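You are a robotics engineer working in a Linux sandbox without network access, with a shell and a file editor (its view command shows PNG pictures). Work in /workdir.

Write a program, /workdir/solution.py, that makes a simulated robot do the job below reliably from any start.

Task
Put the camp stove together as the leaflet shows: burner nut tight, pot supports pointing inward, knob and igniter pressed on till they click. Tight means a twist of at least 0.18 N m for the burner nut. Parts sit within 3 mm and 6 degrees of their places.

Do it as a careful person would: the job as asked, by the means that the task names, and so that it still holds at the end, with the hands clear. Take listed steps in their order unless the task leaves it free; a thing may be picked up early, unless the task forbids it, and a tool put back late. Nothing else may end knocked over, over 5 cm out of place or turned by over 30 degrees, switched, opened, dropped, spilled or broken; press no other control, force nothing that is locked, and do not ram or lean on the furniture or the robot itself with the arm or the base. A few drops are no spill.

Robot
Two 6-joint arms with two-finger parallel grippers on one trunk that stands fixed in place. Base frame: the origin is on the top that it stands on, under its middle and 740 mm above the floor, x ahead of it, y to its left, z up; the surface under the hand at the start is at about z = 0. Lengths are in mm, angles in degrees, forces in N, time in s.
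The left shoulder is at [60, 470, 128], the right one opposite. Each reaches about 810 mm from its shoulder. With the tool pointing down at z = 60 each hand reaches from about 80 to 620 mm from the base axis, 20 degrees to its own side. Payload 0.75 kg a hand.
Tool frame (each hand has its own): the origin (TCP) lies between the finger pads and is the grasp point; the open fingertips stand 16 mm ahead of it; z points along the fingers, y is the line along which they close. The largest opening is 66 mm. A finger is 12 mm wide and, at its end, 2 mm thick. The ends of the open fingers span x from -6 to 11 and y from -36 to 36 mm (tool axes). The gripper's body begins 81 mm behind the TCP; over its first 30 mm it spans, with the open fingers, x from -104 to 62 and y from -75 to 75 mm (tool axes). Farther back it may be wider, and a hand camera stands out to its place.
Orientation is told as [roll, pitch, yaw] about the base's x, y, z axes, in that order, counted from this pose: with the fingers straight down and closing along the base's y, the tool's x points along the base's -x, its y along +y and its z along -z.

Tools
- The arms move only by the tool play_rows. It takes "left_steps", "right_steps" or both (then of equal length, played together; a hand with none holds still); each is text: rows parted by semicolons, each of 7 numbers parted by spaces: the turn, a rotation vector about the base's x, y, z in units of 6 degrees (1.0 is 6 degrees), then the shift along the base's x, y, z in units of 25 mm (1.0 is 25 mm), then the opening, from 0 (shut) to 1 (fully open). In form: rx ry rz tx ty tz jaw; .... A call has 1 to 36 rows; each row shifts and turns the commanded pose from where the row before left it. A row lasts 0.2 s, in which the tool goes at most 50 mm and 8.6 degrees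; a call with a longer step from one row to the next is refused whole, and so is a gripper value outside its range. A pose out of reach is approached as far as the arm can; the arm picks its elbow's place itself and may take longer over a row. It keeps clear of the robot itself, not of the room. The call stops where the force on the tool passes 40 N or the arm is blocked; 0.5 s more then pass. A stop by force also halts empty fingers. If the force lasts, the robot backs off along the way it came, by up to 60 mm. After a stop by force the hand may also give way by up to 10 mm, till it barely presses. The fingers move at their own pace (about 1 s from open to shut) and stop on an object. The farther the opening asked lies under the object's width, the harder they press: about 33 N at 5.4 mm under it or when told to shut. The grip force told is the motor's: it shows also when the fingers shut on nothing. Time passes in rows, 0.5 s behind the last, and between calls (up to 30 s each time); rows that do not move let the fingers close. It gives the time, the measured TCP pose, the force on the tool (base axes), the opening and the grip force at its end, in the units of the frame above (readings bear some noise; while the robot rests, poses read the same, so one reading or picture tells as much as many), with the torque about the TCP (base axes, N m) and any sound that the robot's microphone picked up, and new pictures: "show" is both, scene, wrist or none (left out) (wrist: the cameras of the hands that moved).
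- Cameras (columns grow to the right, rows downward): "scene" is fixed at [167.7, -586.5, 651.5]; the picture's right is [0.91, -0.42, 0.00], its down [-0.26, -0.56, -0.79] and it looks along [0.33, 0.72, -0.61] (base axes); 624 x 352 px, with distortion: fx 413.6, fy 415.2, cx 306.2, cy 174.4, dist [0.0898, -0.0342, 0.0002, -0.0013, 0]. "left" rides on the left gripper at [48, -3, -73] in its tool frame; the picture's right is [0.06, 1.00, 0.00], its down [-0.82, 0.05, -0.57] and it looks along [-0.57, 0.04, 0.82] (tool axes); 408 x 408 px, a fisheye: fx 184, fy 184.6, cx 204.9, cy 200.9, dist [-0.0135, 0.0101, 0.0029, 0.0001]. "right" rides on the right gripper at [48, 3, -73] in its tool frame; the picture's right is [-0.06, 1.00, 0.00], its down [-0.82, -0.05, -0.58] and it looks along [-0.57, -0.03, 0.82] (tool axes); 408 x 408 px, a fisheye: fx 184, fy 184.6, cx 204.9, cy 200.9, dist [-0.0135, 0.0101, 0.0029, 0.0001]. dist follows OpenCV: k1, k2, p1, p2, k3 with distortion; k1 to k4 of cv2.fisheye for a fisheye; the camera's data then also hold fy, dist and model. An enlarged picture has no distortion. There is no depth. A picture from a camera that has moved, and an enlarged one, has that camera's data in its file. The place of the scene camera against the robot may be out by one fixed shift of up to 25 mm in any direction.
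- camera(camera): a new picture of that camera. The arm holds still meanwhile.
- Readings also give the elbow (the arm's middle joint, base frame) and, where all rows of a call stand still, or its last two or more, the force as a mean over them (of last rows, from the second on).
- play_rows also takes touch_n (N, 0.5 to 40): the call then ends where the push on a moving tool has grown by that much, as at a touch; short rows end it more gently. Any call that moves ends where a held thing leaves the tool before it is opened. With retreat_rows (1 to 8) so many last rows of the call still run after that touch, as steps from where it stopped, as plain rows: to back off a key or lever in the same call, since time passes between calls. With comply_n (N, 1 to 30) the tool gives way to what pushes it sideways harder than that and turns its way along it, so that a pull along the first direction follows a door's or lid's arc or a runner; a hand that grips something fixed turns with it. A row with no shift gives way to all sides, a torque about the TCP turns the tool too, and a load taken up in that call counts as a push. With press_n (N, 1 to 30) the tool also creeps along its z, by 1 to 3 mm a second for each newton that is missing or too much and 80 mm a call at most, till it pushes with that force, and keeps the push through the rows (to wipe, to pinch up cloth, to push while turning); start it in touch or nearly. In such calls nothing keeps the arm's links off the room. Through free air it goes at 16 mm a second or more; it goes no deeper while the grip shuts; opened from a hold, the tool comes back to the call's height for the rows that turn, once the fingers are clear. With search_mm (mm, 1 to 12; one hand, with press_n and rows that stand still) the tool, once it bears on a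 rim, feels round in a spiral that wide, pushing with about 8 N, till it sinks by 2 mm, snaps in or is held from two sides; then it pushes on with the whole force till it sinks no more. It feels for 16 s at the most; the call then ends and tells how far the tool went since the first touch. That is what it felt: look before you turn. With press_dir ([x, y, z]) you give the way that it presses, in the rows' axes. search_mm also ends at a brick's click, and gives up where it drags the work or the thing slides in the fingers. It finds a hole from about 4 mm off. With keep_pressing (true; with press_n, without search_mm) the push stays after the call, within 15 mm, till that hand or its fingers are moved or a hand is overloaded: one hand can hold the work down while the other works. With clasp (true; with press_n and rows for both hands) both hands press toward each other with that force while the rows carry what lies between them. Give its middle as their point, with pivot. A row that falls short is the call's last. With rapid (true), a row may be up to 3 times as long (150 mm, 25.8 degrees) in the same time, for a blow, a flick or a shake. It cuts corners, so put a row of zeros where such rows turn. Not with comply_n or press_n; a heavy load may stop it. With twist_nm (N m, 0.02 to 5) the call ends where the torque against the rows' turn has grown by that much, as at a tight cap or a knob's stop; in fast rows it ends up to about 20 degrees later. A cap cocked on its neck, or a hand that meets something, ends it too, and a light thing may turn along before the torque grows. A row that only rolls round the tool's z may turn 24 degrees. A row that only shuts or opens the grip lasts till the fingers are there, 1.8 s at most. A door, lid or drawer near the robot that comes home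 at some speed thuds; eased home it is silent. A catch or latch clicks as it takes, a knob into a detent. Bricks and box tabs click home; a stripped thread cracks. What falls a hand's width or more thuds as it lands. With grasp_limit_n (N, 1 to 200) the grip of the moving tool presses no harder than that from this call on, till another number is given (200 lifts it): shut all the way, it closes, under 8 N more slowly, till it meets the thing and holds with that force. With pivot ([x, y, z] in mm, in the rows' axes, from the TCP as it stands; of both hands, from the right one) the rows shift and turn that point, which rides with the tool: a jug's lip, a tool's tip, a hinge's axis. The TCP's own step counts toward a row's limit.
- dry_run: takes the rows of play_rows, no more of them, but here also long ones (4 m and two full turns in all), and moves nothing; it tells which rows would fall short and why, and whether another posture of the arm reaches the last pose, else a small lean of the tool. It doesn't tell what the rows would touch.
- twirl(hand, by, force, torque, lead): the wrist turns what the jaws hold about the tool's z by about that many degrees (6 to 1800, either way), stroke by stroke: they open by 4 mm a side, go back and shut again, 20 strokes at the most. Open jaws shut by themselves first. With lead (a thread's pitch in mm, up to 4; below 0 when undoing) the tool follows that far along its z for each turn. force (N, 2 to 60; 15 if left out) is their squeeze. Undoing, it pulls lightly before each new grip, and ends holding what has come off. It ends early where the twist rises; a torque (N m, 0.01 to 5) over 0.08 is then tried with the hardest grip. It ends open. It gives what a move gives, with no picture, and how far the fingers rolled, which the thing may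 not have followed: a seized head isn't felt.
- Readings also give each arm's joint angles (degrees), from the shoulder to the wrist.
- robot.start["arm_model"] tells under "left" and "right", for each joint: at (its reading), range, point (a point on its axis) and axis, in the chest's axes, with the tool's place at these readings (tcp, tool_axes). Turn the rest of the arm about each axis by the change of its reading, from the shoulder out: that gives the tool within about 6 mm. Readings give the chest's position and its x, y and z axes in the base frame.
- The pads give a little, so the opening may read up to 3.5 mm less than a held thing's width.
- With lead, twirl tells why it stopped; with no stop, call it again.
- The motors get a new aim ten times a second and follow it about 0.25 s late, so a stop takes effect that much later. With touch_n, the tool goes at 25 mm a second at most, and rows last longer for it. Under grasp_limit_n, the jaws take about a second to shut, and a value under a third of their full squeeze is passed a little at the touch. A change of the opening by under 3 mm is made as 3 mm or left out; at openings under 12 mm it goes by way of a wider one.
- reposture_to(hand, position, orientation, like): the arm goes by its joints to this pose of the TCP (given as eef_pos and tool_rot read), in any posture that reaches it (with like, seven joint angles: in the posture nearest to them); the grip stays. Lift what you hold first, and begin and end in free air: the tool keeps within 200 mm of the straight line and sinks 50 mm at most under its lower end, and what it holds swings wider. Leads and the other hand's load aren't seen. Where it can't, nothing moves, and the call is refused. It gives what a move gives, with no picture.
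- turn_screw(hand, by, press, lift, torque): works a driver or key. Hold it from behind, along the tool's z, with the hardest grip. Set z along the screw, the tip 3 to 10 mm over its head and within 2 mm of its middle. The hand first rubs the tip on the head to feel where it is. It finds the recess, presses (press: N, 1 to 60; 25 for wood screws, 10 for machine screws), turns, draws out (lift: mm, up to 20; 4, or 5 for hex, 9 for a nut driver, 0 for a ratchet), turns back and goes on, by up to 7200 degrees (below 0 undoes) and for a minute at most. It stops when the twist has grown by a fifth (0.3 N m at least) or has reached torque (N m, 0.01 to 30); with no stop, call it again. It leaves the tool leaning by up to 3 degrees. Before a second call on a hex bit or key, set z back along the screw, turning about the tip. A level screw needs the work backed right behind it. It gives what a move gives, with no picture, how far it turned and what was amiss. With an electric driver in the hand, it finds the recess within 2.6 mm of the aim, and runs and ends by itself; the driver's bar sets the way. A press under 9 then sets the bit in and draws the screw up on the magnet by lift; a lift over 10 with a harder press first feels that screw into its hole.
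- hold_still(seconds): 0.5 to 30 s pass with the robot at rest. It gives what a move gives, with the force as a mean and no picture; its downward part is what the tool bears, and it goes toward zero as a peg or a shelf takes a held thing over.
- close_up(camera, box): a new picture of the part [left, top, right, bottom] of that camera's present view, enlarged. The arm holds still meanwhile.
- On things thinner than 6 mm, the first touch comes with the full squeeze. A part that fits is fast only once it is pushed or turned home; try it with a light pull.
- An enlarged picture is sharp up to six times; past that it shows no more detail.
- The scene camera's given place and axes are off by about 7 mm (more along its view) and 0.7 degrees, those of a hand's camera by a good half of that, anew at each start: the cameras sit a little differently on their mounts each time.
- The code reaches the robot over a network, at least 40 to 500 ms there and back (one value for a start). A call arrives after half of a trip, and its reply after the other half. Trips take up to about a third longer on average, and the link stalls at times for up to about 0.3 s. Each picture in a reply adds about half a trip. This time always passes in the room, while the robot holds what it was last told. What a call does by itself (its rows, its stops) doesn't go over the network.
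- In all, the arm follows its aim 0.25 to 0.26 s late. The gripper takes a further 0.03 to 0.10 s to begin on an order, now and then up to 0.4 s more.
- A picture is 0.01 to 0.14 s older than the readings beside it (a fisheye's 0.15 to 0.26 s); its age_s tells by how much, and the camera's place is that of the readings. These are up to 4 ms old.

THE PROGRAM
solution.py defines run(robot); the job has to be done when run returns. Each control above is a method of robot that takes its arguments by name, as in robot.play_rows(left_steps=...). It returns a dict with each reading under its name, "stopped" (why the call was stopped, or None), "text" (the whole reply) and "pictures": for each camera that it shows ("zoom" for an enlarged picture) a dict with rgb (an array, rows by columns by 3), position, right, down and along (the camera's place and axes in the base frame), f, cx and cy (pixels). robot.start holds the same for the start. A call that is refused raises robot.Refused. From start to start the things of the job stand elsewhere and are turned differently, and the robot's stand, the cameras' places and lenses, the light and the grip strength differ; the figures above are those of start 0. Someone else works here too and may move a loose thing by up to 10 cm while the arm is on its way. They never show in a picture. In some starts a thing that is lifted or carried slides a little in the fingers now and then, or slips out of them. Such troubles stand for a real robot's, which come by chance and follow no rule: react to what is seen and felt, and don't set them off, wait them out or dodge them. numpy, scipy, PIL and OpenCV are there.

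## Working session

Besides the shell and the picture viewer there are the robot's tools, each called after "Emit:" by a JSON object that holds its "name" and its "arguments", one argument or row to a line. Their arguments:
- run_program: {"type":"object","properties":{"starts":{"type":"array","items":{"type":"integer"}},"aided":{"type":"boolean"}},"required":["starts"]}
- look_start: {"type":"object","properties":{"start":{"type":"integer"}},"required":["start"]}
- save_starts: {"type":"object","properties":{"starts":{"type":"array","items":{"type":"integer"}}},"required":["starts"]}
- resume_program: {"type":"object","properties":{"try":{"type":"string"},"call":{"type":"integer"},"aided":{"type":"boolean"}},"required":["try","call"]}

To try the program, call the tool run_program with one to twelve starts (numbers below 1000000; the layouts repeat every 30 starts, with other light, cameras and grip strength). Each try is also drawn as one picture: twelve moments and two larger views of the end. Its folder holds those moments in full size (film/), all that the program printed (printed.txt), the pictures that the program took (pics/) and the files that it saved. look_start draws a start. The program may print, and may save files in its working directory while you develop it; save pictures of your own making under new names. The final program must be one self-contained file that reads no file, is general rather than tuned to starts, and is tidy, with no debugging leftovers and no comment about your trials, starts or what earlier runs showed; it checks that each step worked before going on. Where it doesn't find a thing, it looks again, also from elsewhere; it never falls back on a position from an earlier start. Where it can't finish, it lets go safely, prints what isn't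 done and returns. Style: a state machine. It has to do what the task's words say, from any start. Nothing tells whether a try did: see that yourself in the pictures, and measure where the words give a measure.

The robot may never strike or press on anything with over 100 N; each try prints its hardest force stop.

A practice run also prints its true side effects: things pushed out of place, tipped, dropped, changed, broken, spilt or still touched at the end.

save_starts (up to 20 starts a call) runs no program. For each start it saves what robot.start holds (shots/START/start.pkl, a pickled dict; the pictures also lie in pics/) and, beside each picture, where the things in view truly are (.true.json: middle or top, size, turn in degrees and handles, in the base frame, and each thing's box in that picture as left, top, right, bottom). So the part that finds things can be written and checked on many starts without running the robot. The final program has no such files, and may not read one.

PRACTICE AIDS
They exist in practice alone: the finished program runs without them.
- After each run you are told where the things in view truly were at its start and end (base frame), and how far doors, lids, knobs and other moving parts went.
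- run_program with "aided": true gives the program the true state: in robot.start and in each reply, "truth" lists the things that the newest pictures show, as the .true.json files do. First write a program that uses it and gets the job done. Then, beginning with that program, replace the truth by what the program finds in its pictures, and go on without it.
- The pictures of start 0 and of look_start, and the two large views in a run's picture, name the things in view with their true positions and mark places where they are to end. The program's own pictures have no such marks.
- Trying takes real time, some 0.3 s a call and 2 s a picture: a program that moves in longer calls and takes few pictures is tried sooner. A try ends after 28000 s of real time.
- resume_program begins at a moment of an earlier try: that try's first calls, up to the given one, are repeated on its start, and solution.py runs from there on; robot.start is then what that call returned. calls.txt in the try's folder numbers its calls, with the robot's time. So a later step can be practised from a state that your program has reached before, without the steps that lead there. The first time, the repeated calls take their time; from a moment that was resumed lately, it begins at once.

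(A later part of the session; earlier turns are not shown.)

```bash
cd /workdir; cat src/30_vision* src/40_arm*
```

```text
# ------------------------------------------------------------------ vision

TABLE_COLOUR = np.array([1.0, 0.9, 0.75], np.float32)
# Each Colour against the table's, in logarithms: brightness, red over green, blue over green.
TINTS = np.array([(-0.08, 0.01, -0.03), (-0.78, -0.10, 0.20), (-0.03, -0.08, 0.13), (-0.08, 0.05, -0.50),
                  (-0.30, 0.26, -0.39), (-0.65, 0.64, 0.09), (-0.22, -0.37, 0.0)], np.float32)
CELL = 2.0  # of the maps in which things are sought


def camera_pose(picture):
    pose = shift(*picture["position"])
    axes = np.array([picture["right"], picture["down"], picture["along"]], float).T
    pose[:3, :3] = Rotation.from_matrix(axes).as_matrix()
    return pose


def lens_pixels(picture, points):
    """Where points of the camera's frame show in a picture."""
    centre = np.array([picture["cx"], picture["cy"]])
    if picture.get("model") != "fisheye":
        return centre + picture["f"] * points[..., :2] / np.maximum(points[..., 2:], 1e-3)
    off = np.maximum(length(points[..., :2]), 1e-9)
    angle = np.arctan2(off, points[..., 2])
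    bent = angle * np.polyval(np.r_[picture["dist"][::-1], 1], angle ** 2)
    return centre + points[..., :2] * (bent / off)[..., None] * (picture["f"], picture["fy"])


def wood_colour(rgb):
    """The table's colour in a picture, or None if too little of it shows."""
    pixels = cv2.blur(rgb.astype(np.float32), (3, 3))[::3, ::3].reshape(-1, 3) + 1
    red, green, blue = pixels.T
    wood = (red > 70) & (red < 252) & (np.abs(green / red - 0.9) < 0.08) & (np.abs(blue / red - 0.76) < 0.12)
    return np.median(pixels[wood], axis=0) if wood.mean() > 0.12 else None


def classify(colours):
    """The Colour nearest to each of these balanced colours."""
    red, green, blue = np.moveaxis(np.log((colours + 0.03) / (TABLE_COLOUR + 0.03)), -1, 0)
    tints = np.stack([green, red - green, blue - green], -1)
    return length((tints[..., None, :] - TINTS) * np.float32([0.35, 1.0, 0.8])).argmin(-1)


def map_cells(xs, ys, height):
    x, y = np.meshgrid(xs, ys, indexing="ij")
    return np.stack([x, y, np.full(x.shape, height)], -1)


def best_place(cells, inner, outer, outline, reach, yaws):
    """Lays an outline over a map at each place and yaw; gives the best score and that pose.

    outline(points) tells how far points lie outside the thing, which is no wider than reach
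    about its origin. The score is the mean of inner within it plus the mean of outer round it.
    """
    span = CELL * np.arange(-int(reach / CELL) - 8, int(reach / CELL) + 9)
    best = -np.inf, None
    for yaw in yaws:
        gap = outline(carry(about_z(-yaw), map_cells(span, span, 0.0)))
        within, around = (gap < 0).astype(np.float32), ((gap > 4) & (gap < 14)).astype(np.float32)
        scores = (cv2.filter2D(inner, -1, within / within.sum(), borderType=cv2.BORDER_CONSTANT)
                  + cv2.filter2D(outer, -1, around / around.sum(), borderType=cv2.BORDER_CONSTANT))
        if scores.max() > best[0]:
            best = scores.max(), standing(*cells.reshape(-1, 3)[scores.argmax(), :2], yaw)
    return best


@dataclass
class Match:
    """A shape laid over a picture."""
    pose: np.ndarray
    share: float        # of its visible edge samples, those that were found
    found: int
    spread: np.ndarray  # covariance of the pose, in its own frame


class View:
    """A hand camera's picture, balanced on the table's colour, with the camera's true place."""

    def __init__(self, picture, arm):
        self.picture = picture
        self.joints = backward(arm.shoulder, camera_pose(picture) @ inverse(arm.told_mount))
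        self.arm = arm
        self.width = arm.width
        self.colour = picture["rgb"].astype(np.float32) * (TABLE_COLOUR / arm.wood)
        self.smooth = cv2.GaussianBlur(self.colour, (0, 0), 0.8)
        self.size = np.array(self.colour.shape[1::-1])

    @property
    def tool(self):
        return self.arm.pose_at(self.joints)

    @property
    def camera(self):
        return self.tool @ self.arm.mount

    def eye_in(self, pose):
        return carry(inverse(pose), origin(self.camera))

    def pixels(self, pose, points):
        return lens_pixels(self.picture, carry(inverse(self.camera) @ pose, points))

    def shows(self, pose, points, blockers):
        """Which points of a thing are in the picture and behind neither a finger nor a blocker."""
        pixels = self.pixels(pose, points)
        return (((pixels > 3) & (pixels < self.size - 4)).all(-1)
                & ~behind_fingers(carry(inverse(self.tool) @ pose, points), origin(self.arm.mount), self.width)
                & unhidden(carry(pose, points), origin(self.camera), blockers, 1.0))

    def _indices(self, pose, points):
        x, y = np.moveaxis(np.clip(np.rint(self.pixels(pose, points)), 0, self.size - 1).astype(int), -1, 0)
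        return y, x

    def colours_at(self, pose, points):
        return self.smooth[self._indices(pose, points)]

    # Seeking things in a wide picture

    @cached_property
    def labels(self):
        """The Colour of each pixel; the hand and the picture's rim count as hidden."""
        labels = classify(self.colour)
        y, x = np.indices(labels.shape)
        labels[(np.hypot(x - self.picture["cx"], y - self.picture["cy"]) > 185) | (y > 330)] = Colour.HIDDEN
        for side in (1, -1):
            tip = self.pixels(self.tool, finger_corners(self.width, side)[2])
            out, down = side * (x - tip[0]), y - tip[1]
            labels[(out > 0.25 * down - 7) & (down > 0.2 * out - 7)] = Colour.HIDDEN
        return labels

    def labels_at(self, points):
        return self.labels[self._indices(np.eye(4), points)]

    def seek(self, colour, height, outline, reach, yaws=(0,), known=()):
        """Seeks an outline of this colour at this height, apart from the known solids; see best_place."""
        x, y, _ = carry(self.camera, (0, 0, 170))
        cells = map_cells(np.arange(x - 300, min(x + 300, 720), CELL), np.arange(y - 300, y + 300, CELL), height)
        labels = self.labels_at(cells)
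        coloured = np.flatnonzero(labels == colour)
        eye, points = origin(self.camera), cells.reshape(-1, 3)[coloured]
        free = unhidden(eye + (points - eye) * eye[2] / (eye[2] - height), eye, known, 5.0)
        labels.flat[coloured[~free]] = Colour.HIDDEN
        gains = np.full(len(Colour), 0.3, np.float32)
        gains[[Colour.WOOD, Colour.HIDDEN, colour]] = -0.3, -0.5, 1.0
        return best_place(cells, gains[labels], -(labels == colour).astype(np.float32), outline, reach, yaws)

    def hole_in_wood(self, pose, place):
        """How much darker than the wood all round it the darkest spot near this place is."""
        centres = place + map_cells(np.arange(-12, 13, 2), np.arange(-12, 13, 2), 0.0).reshape(-1, 3)
        rings = centres[:, None] + edge_arc((0, 0, 0), 14, 12)[:, :3]
        wooden = (self.labels_at(carry(pose, rings)) == Colour.WOOD).mean(1) > 0.7
        return (wooden * (self.colours_at(pose, rings).mean(-1).min(1) - self.colours_at(pose, centres).mean(-1))).max()

    # Fitting a shape's edges

    def _normals(self, pose, edges):
        """The samples' pixels, and the directions across their edges toward the inner side."""
        here, ahead, inner = self.pixels(pose, edges[:, :3] + 0.1 * np.stack([0 * edges[:, :3], edges[:, 3:6],
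                                                                              edges[:, 6:9]]))
        normals = unit(ahead - here)[:, ::-1] * (-1, 1)
        return here, normals * np.where(((inner - here) * normals).sum(1) < 0, -1, 1)[:, None]

    @staticmethod
    def _strength(step, contrast):
        return np.where(contrast.any(-1), (step * contrast).sum(-1), length(step))

    def _candidates(self, pose, edges, reach, turns):
        """The few poses within reach (along the pose's axes) at which the edges fit roughly."""
        middle = edges[:, :3].mean(0)
        eye = self.eye_in(pose)
        distance = length(eye - middle)
        sight = unit(eye - middle)
        across = unit(np.cross(sight, (0.1, 0.2, 1.0)))
        axes = np.array([across, np.cross(sight, across), sight])
        pixel = 1 / length(np.diff(self.pixels(pose, [middle, middle + across]), axis=0))[0]
        blur = np.clip(max(reach) / pixel / 16, 1.5, 4.0)
        step = 1.3 * blur * pixel
        steps = step * np.array([1, 1, min(8.0, 0.7 * distance / length(edges[:, :3] - middle).max())])
        counts = (np.abs(axes) @ reach / steps).astype(int)
        grid = np.stack(np.meshgrid(*[s * np.arange(-n, n + 1) for s, n in zip(steps, counts)]), -1).reshape(-1, 3) @ axes
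        grid = grid[(np.abs(grid) <= np.array(reach) + step).all(1)].astype(np.float32)
        soft = cv2.GaussianBlur(self.colour, (0, 0), blur)
        slope_y, slope_x = (np.pad(s * 2.5 * blur, ((1, 1), (1, 1), (0, 0))) for s in np.gradient(soft, axis=(0, 1)))
        few = edges[::1 + len(edges) // 130]
        contrast = few[:, 9:].astype(np.float32)
        found = []
        for turn in turns:
            turned = pose @ turned_about(middle, turn, np.eye(4))
            normals = self._normals(turned, few)[1].astype(np.float32)
            for some in np.array_split(grid, 1 + len(grid) // 3000):
                pixels = np.rint(self.pixels(turned, few[:, :3] + some[:, None])) + 1
                x, y = np.clip(pixels, 0, self.size + 1).astype(int).transpose(2, 0, 1)
                rise = slope_x[y, x] * normals[:, :1] + slope_y[y, x] * normals[:, 1:]
                score = np.tanh(self._strength(rise, contrast) / 0.3).sum(1)
                found += [(score[i], turned, some[i]) for i in np.argsort(-score)[:12]]
        chosen = []
        for _, turned, move in sorted(found, key=lambda item: -item[0]):
            if len(chosen) < 4 and all(np.abs(axes @ (move - other) / steps).max() > 1.5 for _, other in chosen):
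                chosen.append((turned, move))
        return [turned @ shift(*move) for turned, move in chosen], 2 * blur

    def _trace(self, pose, edges, reach):
        """For each sample, the nearest strong edge within reach (pixels) across it."""
        pixels, normals = self._normals(pose, edges)
        offsets = np.arange(-np.ceil(reach) - 1.5, np.ceil(reach) + 1.6, 0.5)
        x, y = (pixels[:, None] + offsets[:, None] * normals[:, None]).transpose(2, 0, 1)
        profile = np.stack([map_coordinates(self.smooth[..., c], [y, x], order=1, mode="nearest") for c in range(3)], -1)
        strength = self._strength(profile[:, 4:] - profile[:, :-4], edges[:, None, 9:])
        before, peak, after, offsets = strength[:, :-2], strength[:, 1:-1], strength[:, 2:], offsets[3:-3]
        worth = np.where((peak >= before) & (peak > after) & (peak > 0.045), np.sqrt(np.abs(peak)), 0)
        best = (np.arange(len(edges)), (worth * np.exp(-(offsets / reach) ** 2)).argmax(1))
        fine = 0.25 * (before - after)[best] / np.minimum((before - 2 * peak + after)[best], -1e-9)
        ok = worth[best] > 0
        return ok, (pixels + (offsets[best[1]] + np.where(ok, fine, 0))[:, None] * normals)[ok], normals[ok]

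    def _refine(self, pose, outline, expected, doubt, reach):
        """Draws the outline onto the picture's edges, held to the expected pose by its doubt."""
        nudges = [from_vector(1e-3 * axis) for axis in np.eye(6)]
        prior = np.diag(1 / np.square(doubt))
        for span in (reach, 0.7 * reach, 0.5 * reach, 2.5, 2.0):
            span = max(span, 2.0)
            edges = outline(pose)
            if len(edges) < 12:
                return None
            ok, marks, normals = self._trace(pose, edges, span)
            points = edges[ok, :3]
            for _ in range(3):
                moved = np.stack([points] + [carry(nudge, points) for nudge in nudges])
                gaps = ((self.pixels(pose, moved) - marks) * normals).sum(-1)
                jacobian = (gaps[1:] - gaps[0]).T / 1e-3
                weights = 1 / (1 + (gaps[0] / (0.3 * span)) ** 2) / (0.5 * span) ** 2
                information = jacobian.T @ (weights[:, None] * jacobian)
                pull = jacobian.T @ (weights * gaps[0]) + prior @ to_vector(inverse(expected) @ pose)
                pose = pose @ from_vector(-np.linalg.solve(information + prior, pull))
        found = np.exp(-(gaps[0] / 1.3) ** 2).sum()
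        return Match(pose, found / len(edges), int(found), np.linalg.inv(information + 1e-4 * np.eye(6)))

    def match(self, expected, edges_from, reach, doubt, turns=((0, 0, 0),), blockers=None):
        """Finds a shape near its expected pose; edges_from(eye) gives its edges in its own frame.

        It is sought within reach along its axes and at these turns (rotation vectors). doubt is how
        far each of its three turns and three shifts may be off. Without blockers, nothing hides it.
        """
        def outline(pose):
            edges = edges_from(self.eye_in(pose))
            return edges if blockers is None else edges[self.shows(pose, edges[:, :3], blockers)]

        nothing = Match(expected, 0.0, 0, np.eye(6))
        if len(outline(expected)) < 12:
            return nothing
        starts, span = self._candidates(expected, outline(expected), reach, turns)
        matches = [self._refine(start, outline, expected, np.array(doubt, float), span) for start in starts]
        return max(filter(None, matches), key=lambda match: match.share * match.found, default=nothing)

    def match_resting(self, shape, expected, blockers, reach, swivel=0.0, sag=0.5, rise=5.0):
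        """Finds a thing that may have slid by reach, swivelled, risen or sunk, and seem tilted by sag."""
        up = expected[2, :3]
        upright = np.abs(up) > 0.7
        turns = np.linspace(-swivel, swivel, 1 + 2 * int(swivel / 3))[:, None] * up
        doubt = np.r_[np.where(upright, swivel + 2, sag), np.where(upright, rise, reach)]
        return self.match(expected, shape.edges, np.where(upright, rise, reach), doubt, turns, blockers)

    def paint_share(self, shape, pose, blockers):
        """How much of a round part's paint shows in its own colour at this pose."""
        shares = []
        for colour, radius, height in shape.paint:
            points = edge_arc((0, 0, height), radius, 24)[:, :3]
            points = points[self.shows(pose, points, blockers) & unhidden(points, self.eye_in(pose), shape.solids, -0.15)]
            if len(points):
                shares.append(np.mean(classify(self.colours_at(pose, points)) == colour))
        return np.mean(shares) if shares else 0.0


# -------------------------------------------------------------------- arms

# How far each joint's command must lead before friction lets the joint move.
STICTION = np.array([0.08, 0.60, 0.27, 0.11, 0.13, 0.09])
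STIFFNESS = np.radians([43e3, 265e3, 227e3, 10e3, 37e3, 10.4e3])   # N mm for a degree of lead
SAG = np.array([0, 1.3, 0, 0, 0, 0])    # how far the joints hang below their commands


class Link:
    """The way to the robot; it keeps the newest readings and counts the clicks that are heard."""

    def __init__(self, robot):
        self.robot = robot
        self.readings = dict(robot.start)
        self.snaps = 0

    def call(self, control, **arguments):
        try:
            reply = getattr(self.robot, control)(**arguments)
        except self.robot.Refused as refusal:
            raise Trouble(f"{control} was refused: {refusal}") from refusal
        self.readings.update(reply)
        self.snaps += any(line.startswith("heard") and ("snap" in line or "click" in line)
                          for line in reply["text"].splitlines())
        return reply


class Arm:
    """One arm. Its poses are true ones: the readings, put right by what its camera has seen."""

    def __init__(self, link, side):
        self.link, self.side = link, side
        start = link.robot.start
        self.shoulder = np.add(start["arm_model"][side]["point"][1], start["chest position"])
        self.sign = np.sign(self.shoulder[1])
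        self.lens = start["pictures"][side]
        self.told_mount = inverse(self._read_pose()) @ camera_pose(self.lens)
        self.fingers_mount = self.mount = self.told_mount
        self.offsets = np.zeros(6)
        self.aim = self.joints
        self.jaw = OPENING
        self.wood = np.array([195.0, 175.0, 146.0], np.float32)
        self.balance(self.lens)

    def _read_pose(self):
        pose = shift(*self.link.readings[self.side + "_eef_pos"])
        pose[:3, :3] = Rotation.from_euler("xyz", self.link.readings[self.side + "_tool_rot"], degrees=True).as_matrix()
        return pose @ about_y(180)

    @property
    def joints(self):
        return backward(self.shoulder, self._read_pose())

    @property
    def width(self):
        return self.link.readings[self.side + "_width"]

    @property
    def push(self):
        """The force with which the hand bears down, friction included."""
        return self.link.readings[self.side + "_force"][2]

    @property
    def twist(self):
        """The torque with which the hand turns what it holds clockwise."""
        return -np.dot(self.link.readings[self.side + "_wrist_torque"], self.pose[:3, 2])

    @property
    def pose(self):
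        return self.pose_at(self.joints)

    def pose_at(self, joints):
        return forward(self.shoulder, joints + self.offsets)

    def joints_for(self, poses):
        return backward(self.shoulder, poses) - self.offsets

    def slack(self, poses):
        """How far the joint nearest to its limit is from it at each pose; below 0 it is out of reach."""
        joints = self.joints_for(poses)
        return np.minimum(joints - JOINT_LOW, JOINT_HIGH - joints).min(-1)

    def azimuth(self, point):
        return bearing(np.asarray(point)[:2] - self.shoulder[:2])

    # Moving

    def _rows(self, aims):
        """The rows that take the command through these joint angles, cut to the allowed size."""
        rows, last = [], self.aim
        for aim in aims:
            a, b = forward(self.shoulder, last - SAG), forward(self.shoulder, aim - SAG)
            most = 8.0 if (aim - last)[:5].any() else 22.0
            pieces = 1 + int(max(angle_between(a, b) / most, length(origin(b) - origin(a)) / 45))
            for k in range(1, pieces + 1):
                b = forward(self.shoulder, last + (aim - last) * k / pieces - SAG)
                numbers = np.r_[to_vector(b @ inverse(a))[:3] / 6, (origin(b) - origin(a)) / 25, self.jaw / OPENING]
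                rows.append(" ".join(f"{number:.4f}" for number in numbers))
                a = b
            last = aim
        return rows

    def command(self, aims, **options):
        """Plays commanded joint angles and gives the reply."""
        rows = self._rows(aims)
        self.aim = np.array(aims[-1])
        for first in range(0, len(rows), 36):
            reply = self.link.call("play_rows", **{self.side + "_steps": ";".join(rows[first:first + 36])}, **options)
            if reply["stopped"] or "out of reach" in reply["text"]:
                self.aim = self.joints
                break
        return reply

    def follow(self, path, rest=1, touching=False, **options):
        """Moves through joint angles, each joint's command leading by its friction."""
        before = self.joints
        lead = np.clip(self.aim - before, -STICTION, STICTION)
        aims, last = [], before
        for k, joints in enumerate(path):
            ahead = path[min(k + 1, len(path) - 1)] - last
            lead = np.where(np.abs(ahead) > 0.04, np.sign(ahead) * STICTION, lead)
            aims.append(joints + lead)
            last = joints
        reply = self.command(aims + aims[-1:] * rest, **options)
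        if not touching:
            if reply["stopped"] or "out of reach" in reply["text"]:
                raise Trouble(f"the {self.side} arm was held up ({reply['stopped'] or 'out of reach'})")
            now = self.joints
            moved = (now - before) * np.sign(lead) > 0.12
            self.aim = now + np.where(moved, np.sign(lead) * STICTION, np.clip(self.aim - now, -STICTION, STICTION))
        return reply

    def line(self, start, end, step):
        """Joint angles along the straight way between two poses, easing in and out."""
        turn, move = to_vector(end @ inverse(start))[:3], origin(end) - origin(start)
        count = 1 + int(1.3 * max(length(move) / step, length(turn) / 6))
        share = np.arange(1, count + 1) / count
        share = 0.4 * share + 0.6 * share ** 2 * (3 - 2 * share)
        return [self.joints_for(shift(*s * move) @ turned_about(origin(start), s * turn, start)) for s in share]

    def swing(self, start, end):
        """Joint angles along the joints' own straight way between two poses."""
        first, last = self.joints_for(start), self.joints_for(end)
        count = 1 + int(max(np.abs(last - first).max() / 7, length(origin(end) - origin(start)) / 32))
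        return [first + (last - first) * k / count for k in range(1, count + 1)]

    def glide(self, pose, step=15.0, **options):
        return self.follow(self.line(self.pose, pose, step), **options)

    def settle(self, pose, point=FINGERTIPS, across=0.6, height=1.0):
        """Corrects the hand till a point of it is where it would be at the pose, asking less with each try."""
        for ease in np.linspace(1, 2.5, 8):
            miss = origin(self.pose @ point) - origin(pose @ point)
            if length(miss[:2]) < ease * across and abs(miss[2]) < ease * height:
                return
            self.follow([self.joints_for(pose)], rest=2)

    def strain(self, joints, point, force):
        """The lead that makes the joints push with this force (a vector) at a point of the tool."""
        places = np.array([origin(self.pose_at(joints + nudge) @ point) for nudge in 1e-3 * np.eye(6)])
        rates = (places - origin(self.pose_at(joints) @ point)) / 1e-3
        return np.degrees(rates @ force) / STIFFNESS

    def press(self, pose, point, force, rows=6):
        """Moves toward the pose while a downward push at a point of the tool grows to this force."""
        start, joints = self.aim, self.joints_for(pose)
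        strain = self.strain(joints, point, (0, 0, -force))
        end = joints + strain + np.clip(3 * strain, -STICTION, STICTION)
        return self.command([start + (end - start) * min(1, k / rows) for k in range(1, rows + 3)])

    def roll(self, angle, step=8.0, **options):
        """Turns the wrist alone, to this commanded angle."""
        start, count = self.aim, 1 + int(abs(angle - self.aim[5]) / step)
        return self.command([np.r_[start[:5], start[5] + (angle - start[5]) * min(1, k / count)]
                             for k in range(1, count + 3)], **options)

    def relax(self):
        self.command([self.joints] * 2)

    def set_jaw(self, width):
        self.jaw = float(np.clip(width, 0, OPENING))
        self.command([self.aim] * 2)

    # Seeing

    def balance(self, picture):
        wood = wood_colour(picture["rgb"])
        if wood is not None:
            self.wood = wood

    def look(self):
        picture = self.link.call("camera", camera=self.side)["pictures"][self.side]
        self.balance(picture)
        return View(picture, self)

    def look_at(self, points, margin=0.0):
        """An enlarged picture that takes in these points and a margin round them."""
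        local = carry(inverse(self.pose @ self.mount), np.atleast_2d(points))
        pixels = lens_pixels(self.lens, local)
        extra = self.lens["f"] * np.arctan(margin / length(local))[:, None]
        low, high = (pixels - extra).min(0), (pixels + extra).max(0)
        middle, half = (low + high) / 2, np.maximum((high - low) / 2, 34)
        margins = np.where(half < 45, 15, 45)   # a wide picture is stretched too much near the rim
        low, high = np.clip(middle - half, margins, 320), np.clip(middle + half, 88, 408 - margins)
        reply = self.link.call("close_up", camera=self.side, box=[int(v) for v in np.r_[low, high]])
        return View(reply["pictures"]["zoom"], self)

    def find_fingers(self):
        """Finds where the camera really sits, from how the open fingers show in it."""
        edges = carry_edges(inverse(FINGERTIPS), finger_edges(self.width))
        view = self.look_at(carry(self.pose @ FINGERTIPS, edges[:, :3]), 12)
        expected = view.tool @ FINGERTIPS
        match = view.match(expected, lambda eye: edges, (14, 12, 14), (0.3, 0.3, 0.3, 8, 8, 8))
        if match.share < 0.6:
            raise Trouble(f"the {self.side} camera does not make out its fingers")
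        self.fingers_mount = self.mount = FINGERTIPS @ inverse(match.pose) @ view.camera


class Calibration:
    """Works out the arms' joint offsets from the poses in which their cameras saw the stove."""
    DOUBT = np.r_[[1.8] * 6, [0.25] * 3, 0.7, 0.7, 0.3]
    LOOSENESS = np.diag(np.square([0.15, 0.15, 0.15, 0.7, 0.7, 0.7]))

    def __init__(self, arms, stove):
        self.arms = arms
        self.errors = np.zeros((len(arms), 12))     # of each arm's joints and camera mount
        self.place = np.r_[origin(stove)[:2], bearing(stove[:3, 0])]
        self.sightings = []
        self.misfit = 0.0                           # of the sighting that fits worst

    def _mount(self, index, errors):
        return FINGERTIPS @ from_vector(errors[6:]) @ inverse(FINGERTIPS) @ self.arms[index].fingers_mount

    def _misfits(self, unknowns):
        errors, stove = unknowns[:-3].reshape(self.errors.shape), standing(*unknowns[-3:])
        mounts = [self._mount(index, row) for index, row in enumerate(errors)]
        parts = [(errors / self.DOUBT).ravel()]
        for index, joints, camera_in_stove, weight in self.sightings:
            camera = forward(self.arms[index].shoulder, joints + errors[index, :6]) @ mounts[index]
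            parts.append(weight @ to_vector(camera_in_stove @ inverse(camera) @ stove))
        return np.concatenate(parts)

    def add(self, view, match):
        """Takes in a sighting of the stove."""
        weight = np.linalg.inv(np.linalg.cholesky(match.spread + self.LOOSENESS))
        self.sightings.append((self.arms.index(view.arm), view.joints, inverse(match.pose) @ view.camera, weight))
        fit = least_squares(self._misfits, np.r_[self.errors.ravel(), self.place], loss="soft_l1", f_scale=2.0,
                            xtol=1e-5, ftol=1e-4)
        self.errors, self.place = fit.x[:-3].reshape(self.errors.shape), fit.x[-3:]
        for index, arm in enumerate(self.arms):
            arm.offsets, arm.mount = self.errors[index, :6], self._mount(index, self.errors[index])
        self.misfit = length(fit.fun[self.errors.size:].reshape(-1, 6)).max()
```

```bash
cd /workdir; cat src/50_scene*
```

```text
# ------------------------------------------------------- what stands where

GOOD_SHARE = 0.5    # of a thing's edges must be found for it to count as seen


@dataclass(eq=False)
class Piece:
    """A thing of the job, and what is known about it."""
    shape: object
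    seats: list = ()
    carrier: object = None      # the arm or piece that it rides on; None on the table
    place: np.ndarray = None    # its pose on the carrier
    lost: bool = True
    seat: Seat = None           # the seat that it has been put on
    firm: bool = False          # it needs no more pressing or screwing
    home: bool = False          # and it has been seen to sit right
    misses: int = 0             # looks in a row that did not find it

    @property
    def pose(self):
        return self.place if self.carrier is None else self.carrier.pose @ self.place

    @property
    def solids(self):
        return [solid.moved(self.pose) for solid in self.shape.solids]

    @property
    def loose(self):
        return self.carrier is None and isinstance(self.shape, Turned)

    @property
    def clearance(self):
        """How far above its seat it is."""
        return origin(self.place)[2] - origin(self.seat.pose)[2]

    def ride(self, carrier, pose):
        self.carrier, self.place = carrier, pose if carrier is None else inverse(carrier.pose) @ pose
        self.lost = False

    def slide_to(self, seen):
        """Takes over the place and yaw at which it was seen; it stays level and at its height."""
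        pose = self.pose
        turn = to_vector(seen @ inverse(pose))[2]
        self.ride(self.carrier, shift(*(origin(seen) - origin(pose))[:2]) @ turned_about(origin(pose), (0, 0, turn), pose))

    def put_on(self, stove, seat, height=0.0):
        self.ride(stove, stove.pose @ seat.pose @ shift(z=max(height, 0)))
        self.seat = seat

    def lose(self):
        """It is not where it was thought to be."""
        self.carrier, self.place = None, self.pose
        self.lost, self.seat, self.firm, self.home = True, None, False, False


class Scene:
    """The things on the table, and the ways to find them in pictures."""

    def __init__(self):
        self.stove, self.block, self.leaflet = Piece(STOVE), Piece(BLOCK), Piece(LEAFLET)
        self.parts = [Piece(shape, seats) for shape, seats in STEPS]
        self.nut, self.igniter = (self.alike(shape)[0] for shape in (NUT, IGNITER))
        self.supports = self.alike(SUPPORT)
        for support, slot in zip(self.supports, BLOCK.slots):
            support.carrier, support.place, support.lost = self.block, slot, False

    def alike(self, shape):
        return [part for part in self.parts if part.shape is shape]

    def before(self, part):
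        return self.parts[:self.parts.index(part)]

    def riders(self, carrier):
        return [part for part in self.parts if part.carrier is carrier]

    def known(self, but=()):
        return [piece for piece in [self.stove, self.block, self.leaflet] + self.parts
                if not piece.lost and piece not in but and not (piece.carrier is self.block and self.block.lost)]

    def solids(self, but=()):
        return ROBOT + [solid for piece in self.known(but) for solid in piece.solids]

    def free_seats(self, part):
        taken = [other.seat for other in self.parts]
        return [seat for seat in part.seats if seat not in taken]

    def due(self):
        """The part of the first step that is not done; of like parts, one that is in hand or on its seat."""
        waiting = [part for part in self.parts if not part.home]
        alike = [part for part in waiting if part.shape is waiting[0].shape]
        return min(alike, key=lambda part: (not isinstance(part.carrier, Arm), part.seat is None, part.lost), default=None)

    def missing(self):
        return [piece for piece in [self.stove, self.block] + self.parts if piece.lost]

    def blockers(self, piece):
        """What may hide a piece, apart from itself."""
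        return [solid for solid in self.solids(but=[piece]) if solid.distance(origin(piece.pose)) < 200]

    # Finding a thing near where it is expected

    def _match(self, arm, piece, expected, reach, **doubts):
        view = arm.look_at(carry(expected, piece.shape.landmarks), reach + 3)
        match = view.match_resting(piece.shape, expected, self.blockers(piece), reach, **doubts)
        piece.misses = 0 if match.share > GOOD_SHARE else piece.misses + 1
        if piece.misses:
            if piece.seat is None or piece.misses > 3:
                (self.block if piece.carrier is self.block else piece).lose()
            raise Trouble(f"the {piece.shape.name} is not seen where it was")
        return match.pose

    def locate(self, arm, piece, reach, swivel, carrier_too=True):
        """Looks at a piece and gives its pose as this arm sees it."""
        if piece.seat:
            return self.locate_on(arm, piece, self.locate(arm, self.stove, reach, swivel) if carrier_too else self.stove.pose)
        upright_round = isinstance(piece.shape, Turned) and not piece.shape.lying
        pose = self._match(arm, piece, piece.pose, reach, swivel=0 if upright_round else swivel)
        if piece.carrier is self.block:
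            self.block.slide_to(pose @ inverse(piece.place))
        else:
            piece.slide_to(pose)
        return pose

    def locate_on(self, arm, part, stove):
        """Looks at a part on its seat, given the stove's pose as this arm sees it."""
        pose = self._match(arm, part, stove @ part.place, 2.5, sag=2.0, rise=8)
        part.put_on(self.stove, part.seat, origin(inverse(stove @ part.seat.pose) @ pose)[2])
        return pose

    def see_in_hand(self, arm, part, reach):
        """Looks how a held part sits in the fingers, which close along its y axis; tells if it was made out."""
        view = arm.look_at(carry(part.pose, part.shape.landmarks), reach + 4)
        expected = view.tool @ part.place
        blockers = None if part.shape is SUPPORT else self.blockers(part)   # its narrow face shows between the pads
        best = view.match(expected, part.shape.edges, (reach, 1.5, reach), (1, 4, 1, reach, 1.5, reach), blockers=blockers)
        if best.share < 0.8:
            for turn in range(-24, 25, 6):
                slid = view.match(expected, part.shape.edges, (12, 1.5, 12), (1, 20, 1, 12, 1.5, 12), [(0, turn, 0)], blockers)
                if slid.share > best.share + 0.06 and slid.found > best.found:
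                    best = slid
        part.misses = 0 if best.share > GOOD_SHARE else part.misses + 1
        if not part.misses:
            part.place = inverse(view.tool) @ best.pose
        return not part.misses

    # Seeking in a wide picture; each find is confirmed in an enlarged one

    def seek(self, view, piece):
        if piece is self.stove:
            self._seek_stove(view)
        elif piece is self.block:
            self._seek_block(view)
        elif isinstance(piece.shape, Turned):
            self._seek_part(view, piece)

    @staticmethod
    def spot_stove(view, yaws=range(0, 360, 10)):
        """The stove's rough pose in a wide picture, or None."""
        score, pose = view.seek(Colour.GREEN, STOVE.top, footprint(STOVE.solids[:2], 10), 140, yaws)
        return pose if score > 0.62 else None

    def sight_stove(self, arm, rough):
        """An enlarged view of the stove and its match, for an arm that may be far from where it is read."""
        view = arm.look_at(carry(rough, STOVE.landmarks), 20)
        self.stove.place = rough
        return view, view.match_resting(STOVE, rough, self.blockers(self.stove), 18, swivel=9, sag=4, rise=22)

    def _seek_stove(self, view):
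        rough = self.spot_stove(view)
        if rough is not None:
            match = self.sight_stove(view.arm, rough)[1]
            if match.share > GOOD_SHARE:
                self.stove.slide_to(match.pose)

    def _seek_block(self, view):
        supports = self.riders(self.block)
        tops = [box((-31, -3.5, 60), (11, 3.5, 80)).moved(support.place) for support in supports]
        first = self.block.place is None
        yaws = np.arange(0, 180, 5) if first else bearing(self.block.place[:3, 0]) + np.arange(-45, 46, 5)
        score, pose = view.seek(Colour.GREY, 79.5, footprint(tops, 76), 70, yaws, self.solids())
        if score < 0.3:
            return
        if first:
            # The supports look the same from both sides; the block's long end has a hole.
            pose = max(pose, pose @ about_z(180), key=lambda side: view.hole_in_wood(side, BLOCK.hole))
        slot = min((support.place for support in supports), key=lambda place: view.eye_in(pose @ place)[1] ** 2)
        close = view.arm.look_at(carry(pose @ slot, SUPPORT.landmarks), 14)
        match = close.match_resting(SUPPORT, pose @ slot, [BLOCK.solids[0].moved(pose)], 8, swivel=6, sag=1.5, rise=8)
        if match.share < GOOD_SHARE:
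            return
        if first and view.hole_in_wood(pose, BLOCK.hole) < 0.25 and self.block.misses < 3:
            self.block.misses += 1
        else:
            self.block.place = pose
            self.block.slide_to(match.pose @ inverse(slot))

    def _seek_part(self, view, part):
        shape = part.shape
        height = shape.radius + 2 if shape.lying else shape.height - 1
        outline = footprint([solid.moved(shape.rest) for solid in shape.solids], height)
        yaws = range(0, 360, 30) if shape.lying else (0,)
        score, place = view.seek(shape.colour, height, outline, 30, yaws, self.solids())
        if score < 0.42:
            return
        close = view.arm.look_at(carry(place @ shape.rest, shape.landmarks), 14)
        alike = [other for other in self.parts if other.carrier is None and isinstance(other.shape, Turned)
                 and other.shape.colour == shape.colour and abs(other.shape.radius - shape.radius) < 2]
        guesses = [place @ about_z(yaw) @ shape.rest for yaw in (range(0, 360, 45) if shape.lying else (0,))]
        blockers, fits = self.solids(but=alike), []
        for other in alike:
            for guess in guesses:
                match = close.match_resting(other.shape, guess, blockers, 12, swivel=12 * shape.lying, sag=1.0)
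                fits.append((match.share * close.paint_share(other.shape, match.pose, blockers), match, other, guess))
        worth, match, other, guess = max(fits, key=lambda fit: fit[0])
        if worth > 0.35 and match.share > GOOD_SHARE:
            news = other.lost
            other.place = guess
            other.slide_to(match.pose)
            if part.lost and news:
                self._seek_part(view, part)

    def find_leaflet(self, views):
        """Finds the leaflet's stand by where the table is covered in all of these wide pictures."""
        cells = map_cells(np.arange(380, 750, CELL), np.arange(-560, 560, CELL), 0.0)
        labels = np.array([view.labels_at(cells) for view in views])
        table = (labels == Colour.WOOD).any(0).astype(np.float32)
        covered = (labels != Colour.HIDDEN).any(0) - table
        front = footprint([box((0, -210, -9), (90, 210, 9))], 0)
        score, pose = best_place(cells, covered - table, table, front, 230, range(-20, 21, 2))
        if score > 0.5:
            self.leaflet.ride(None, pose)
            for part in self.known():
                if part.loose and self.leaflet.solids[0].distance(origin(part.pose) * (1, 1, 0)) < 0:
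                    part.lose()     # it was only the leaflet's picture of the part
```

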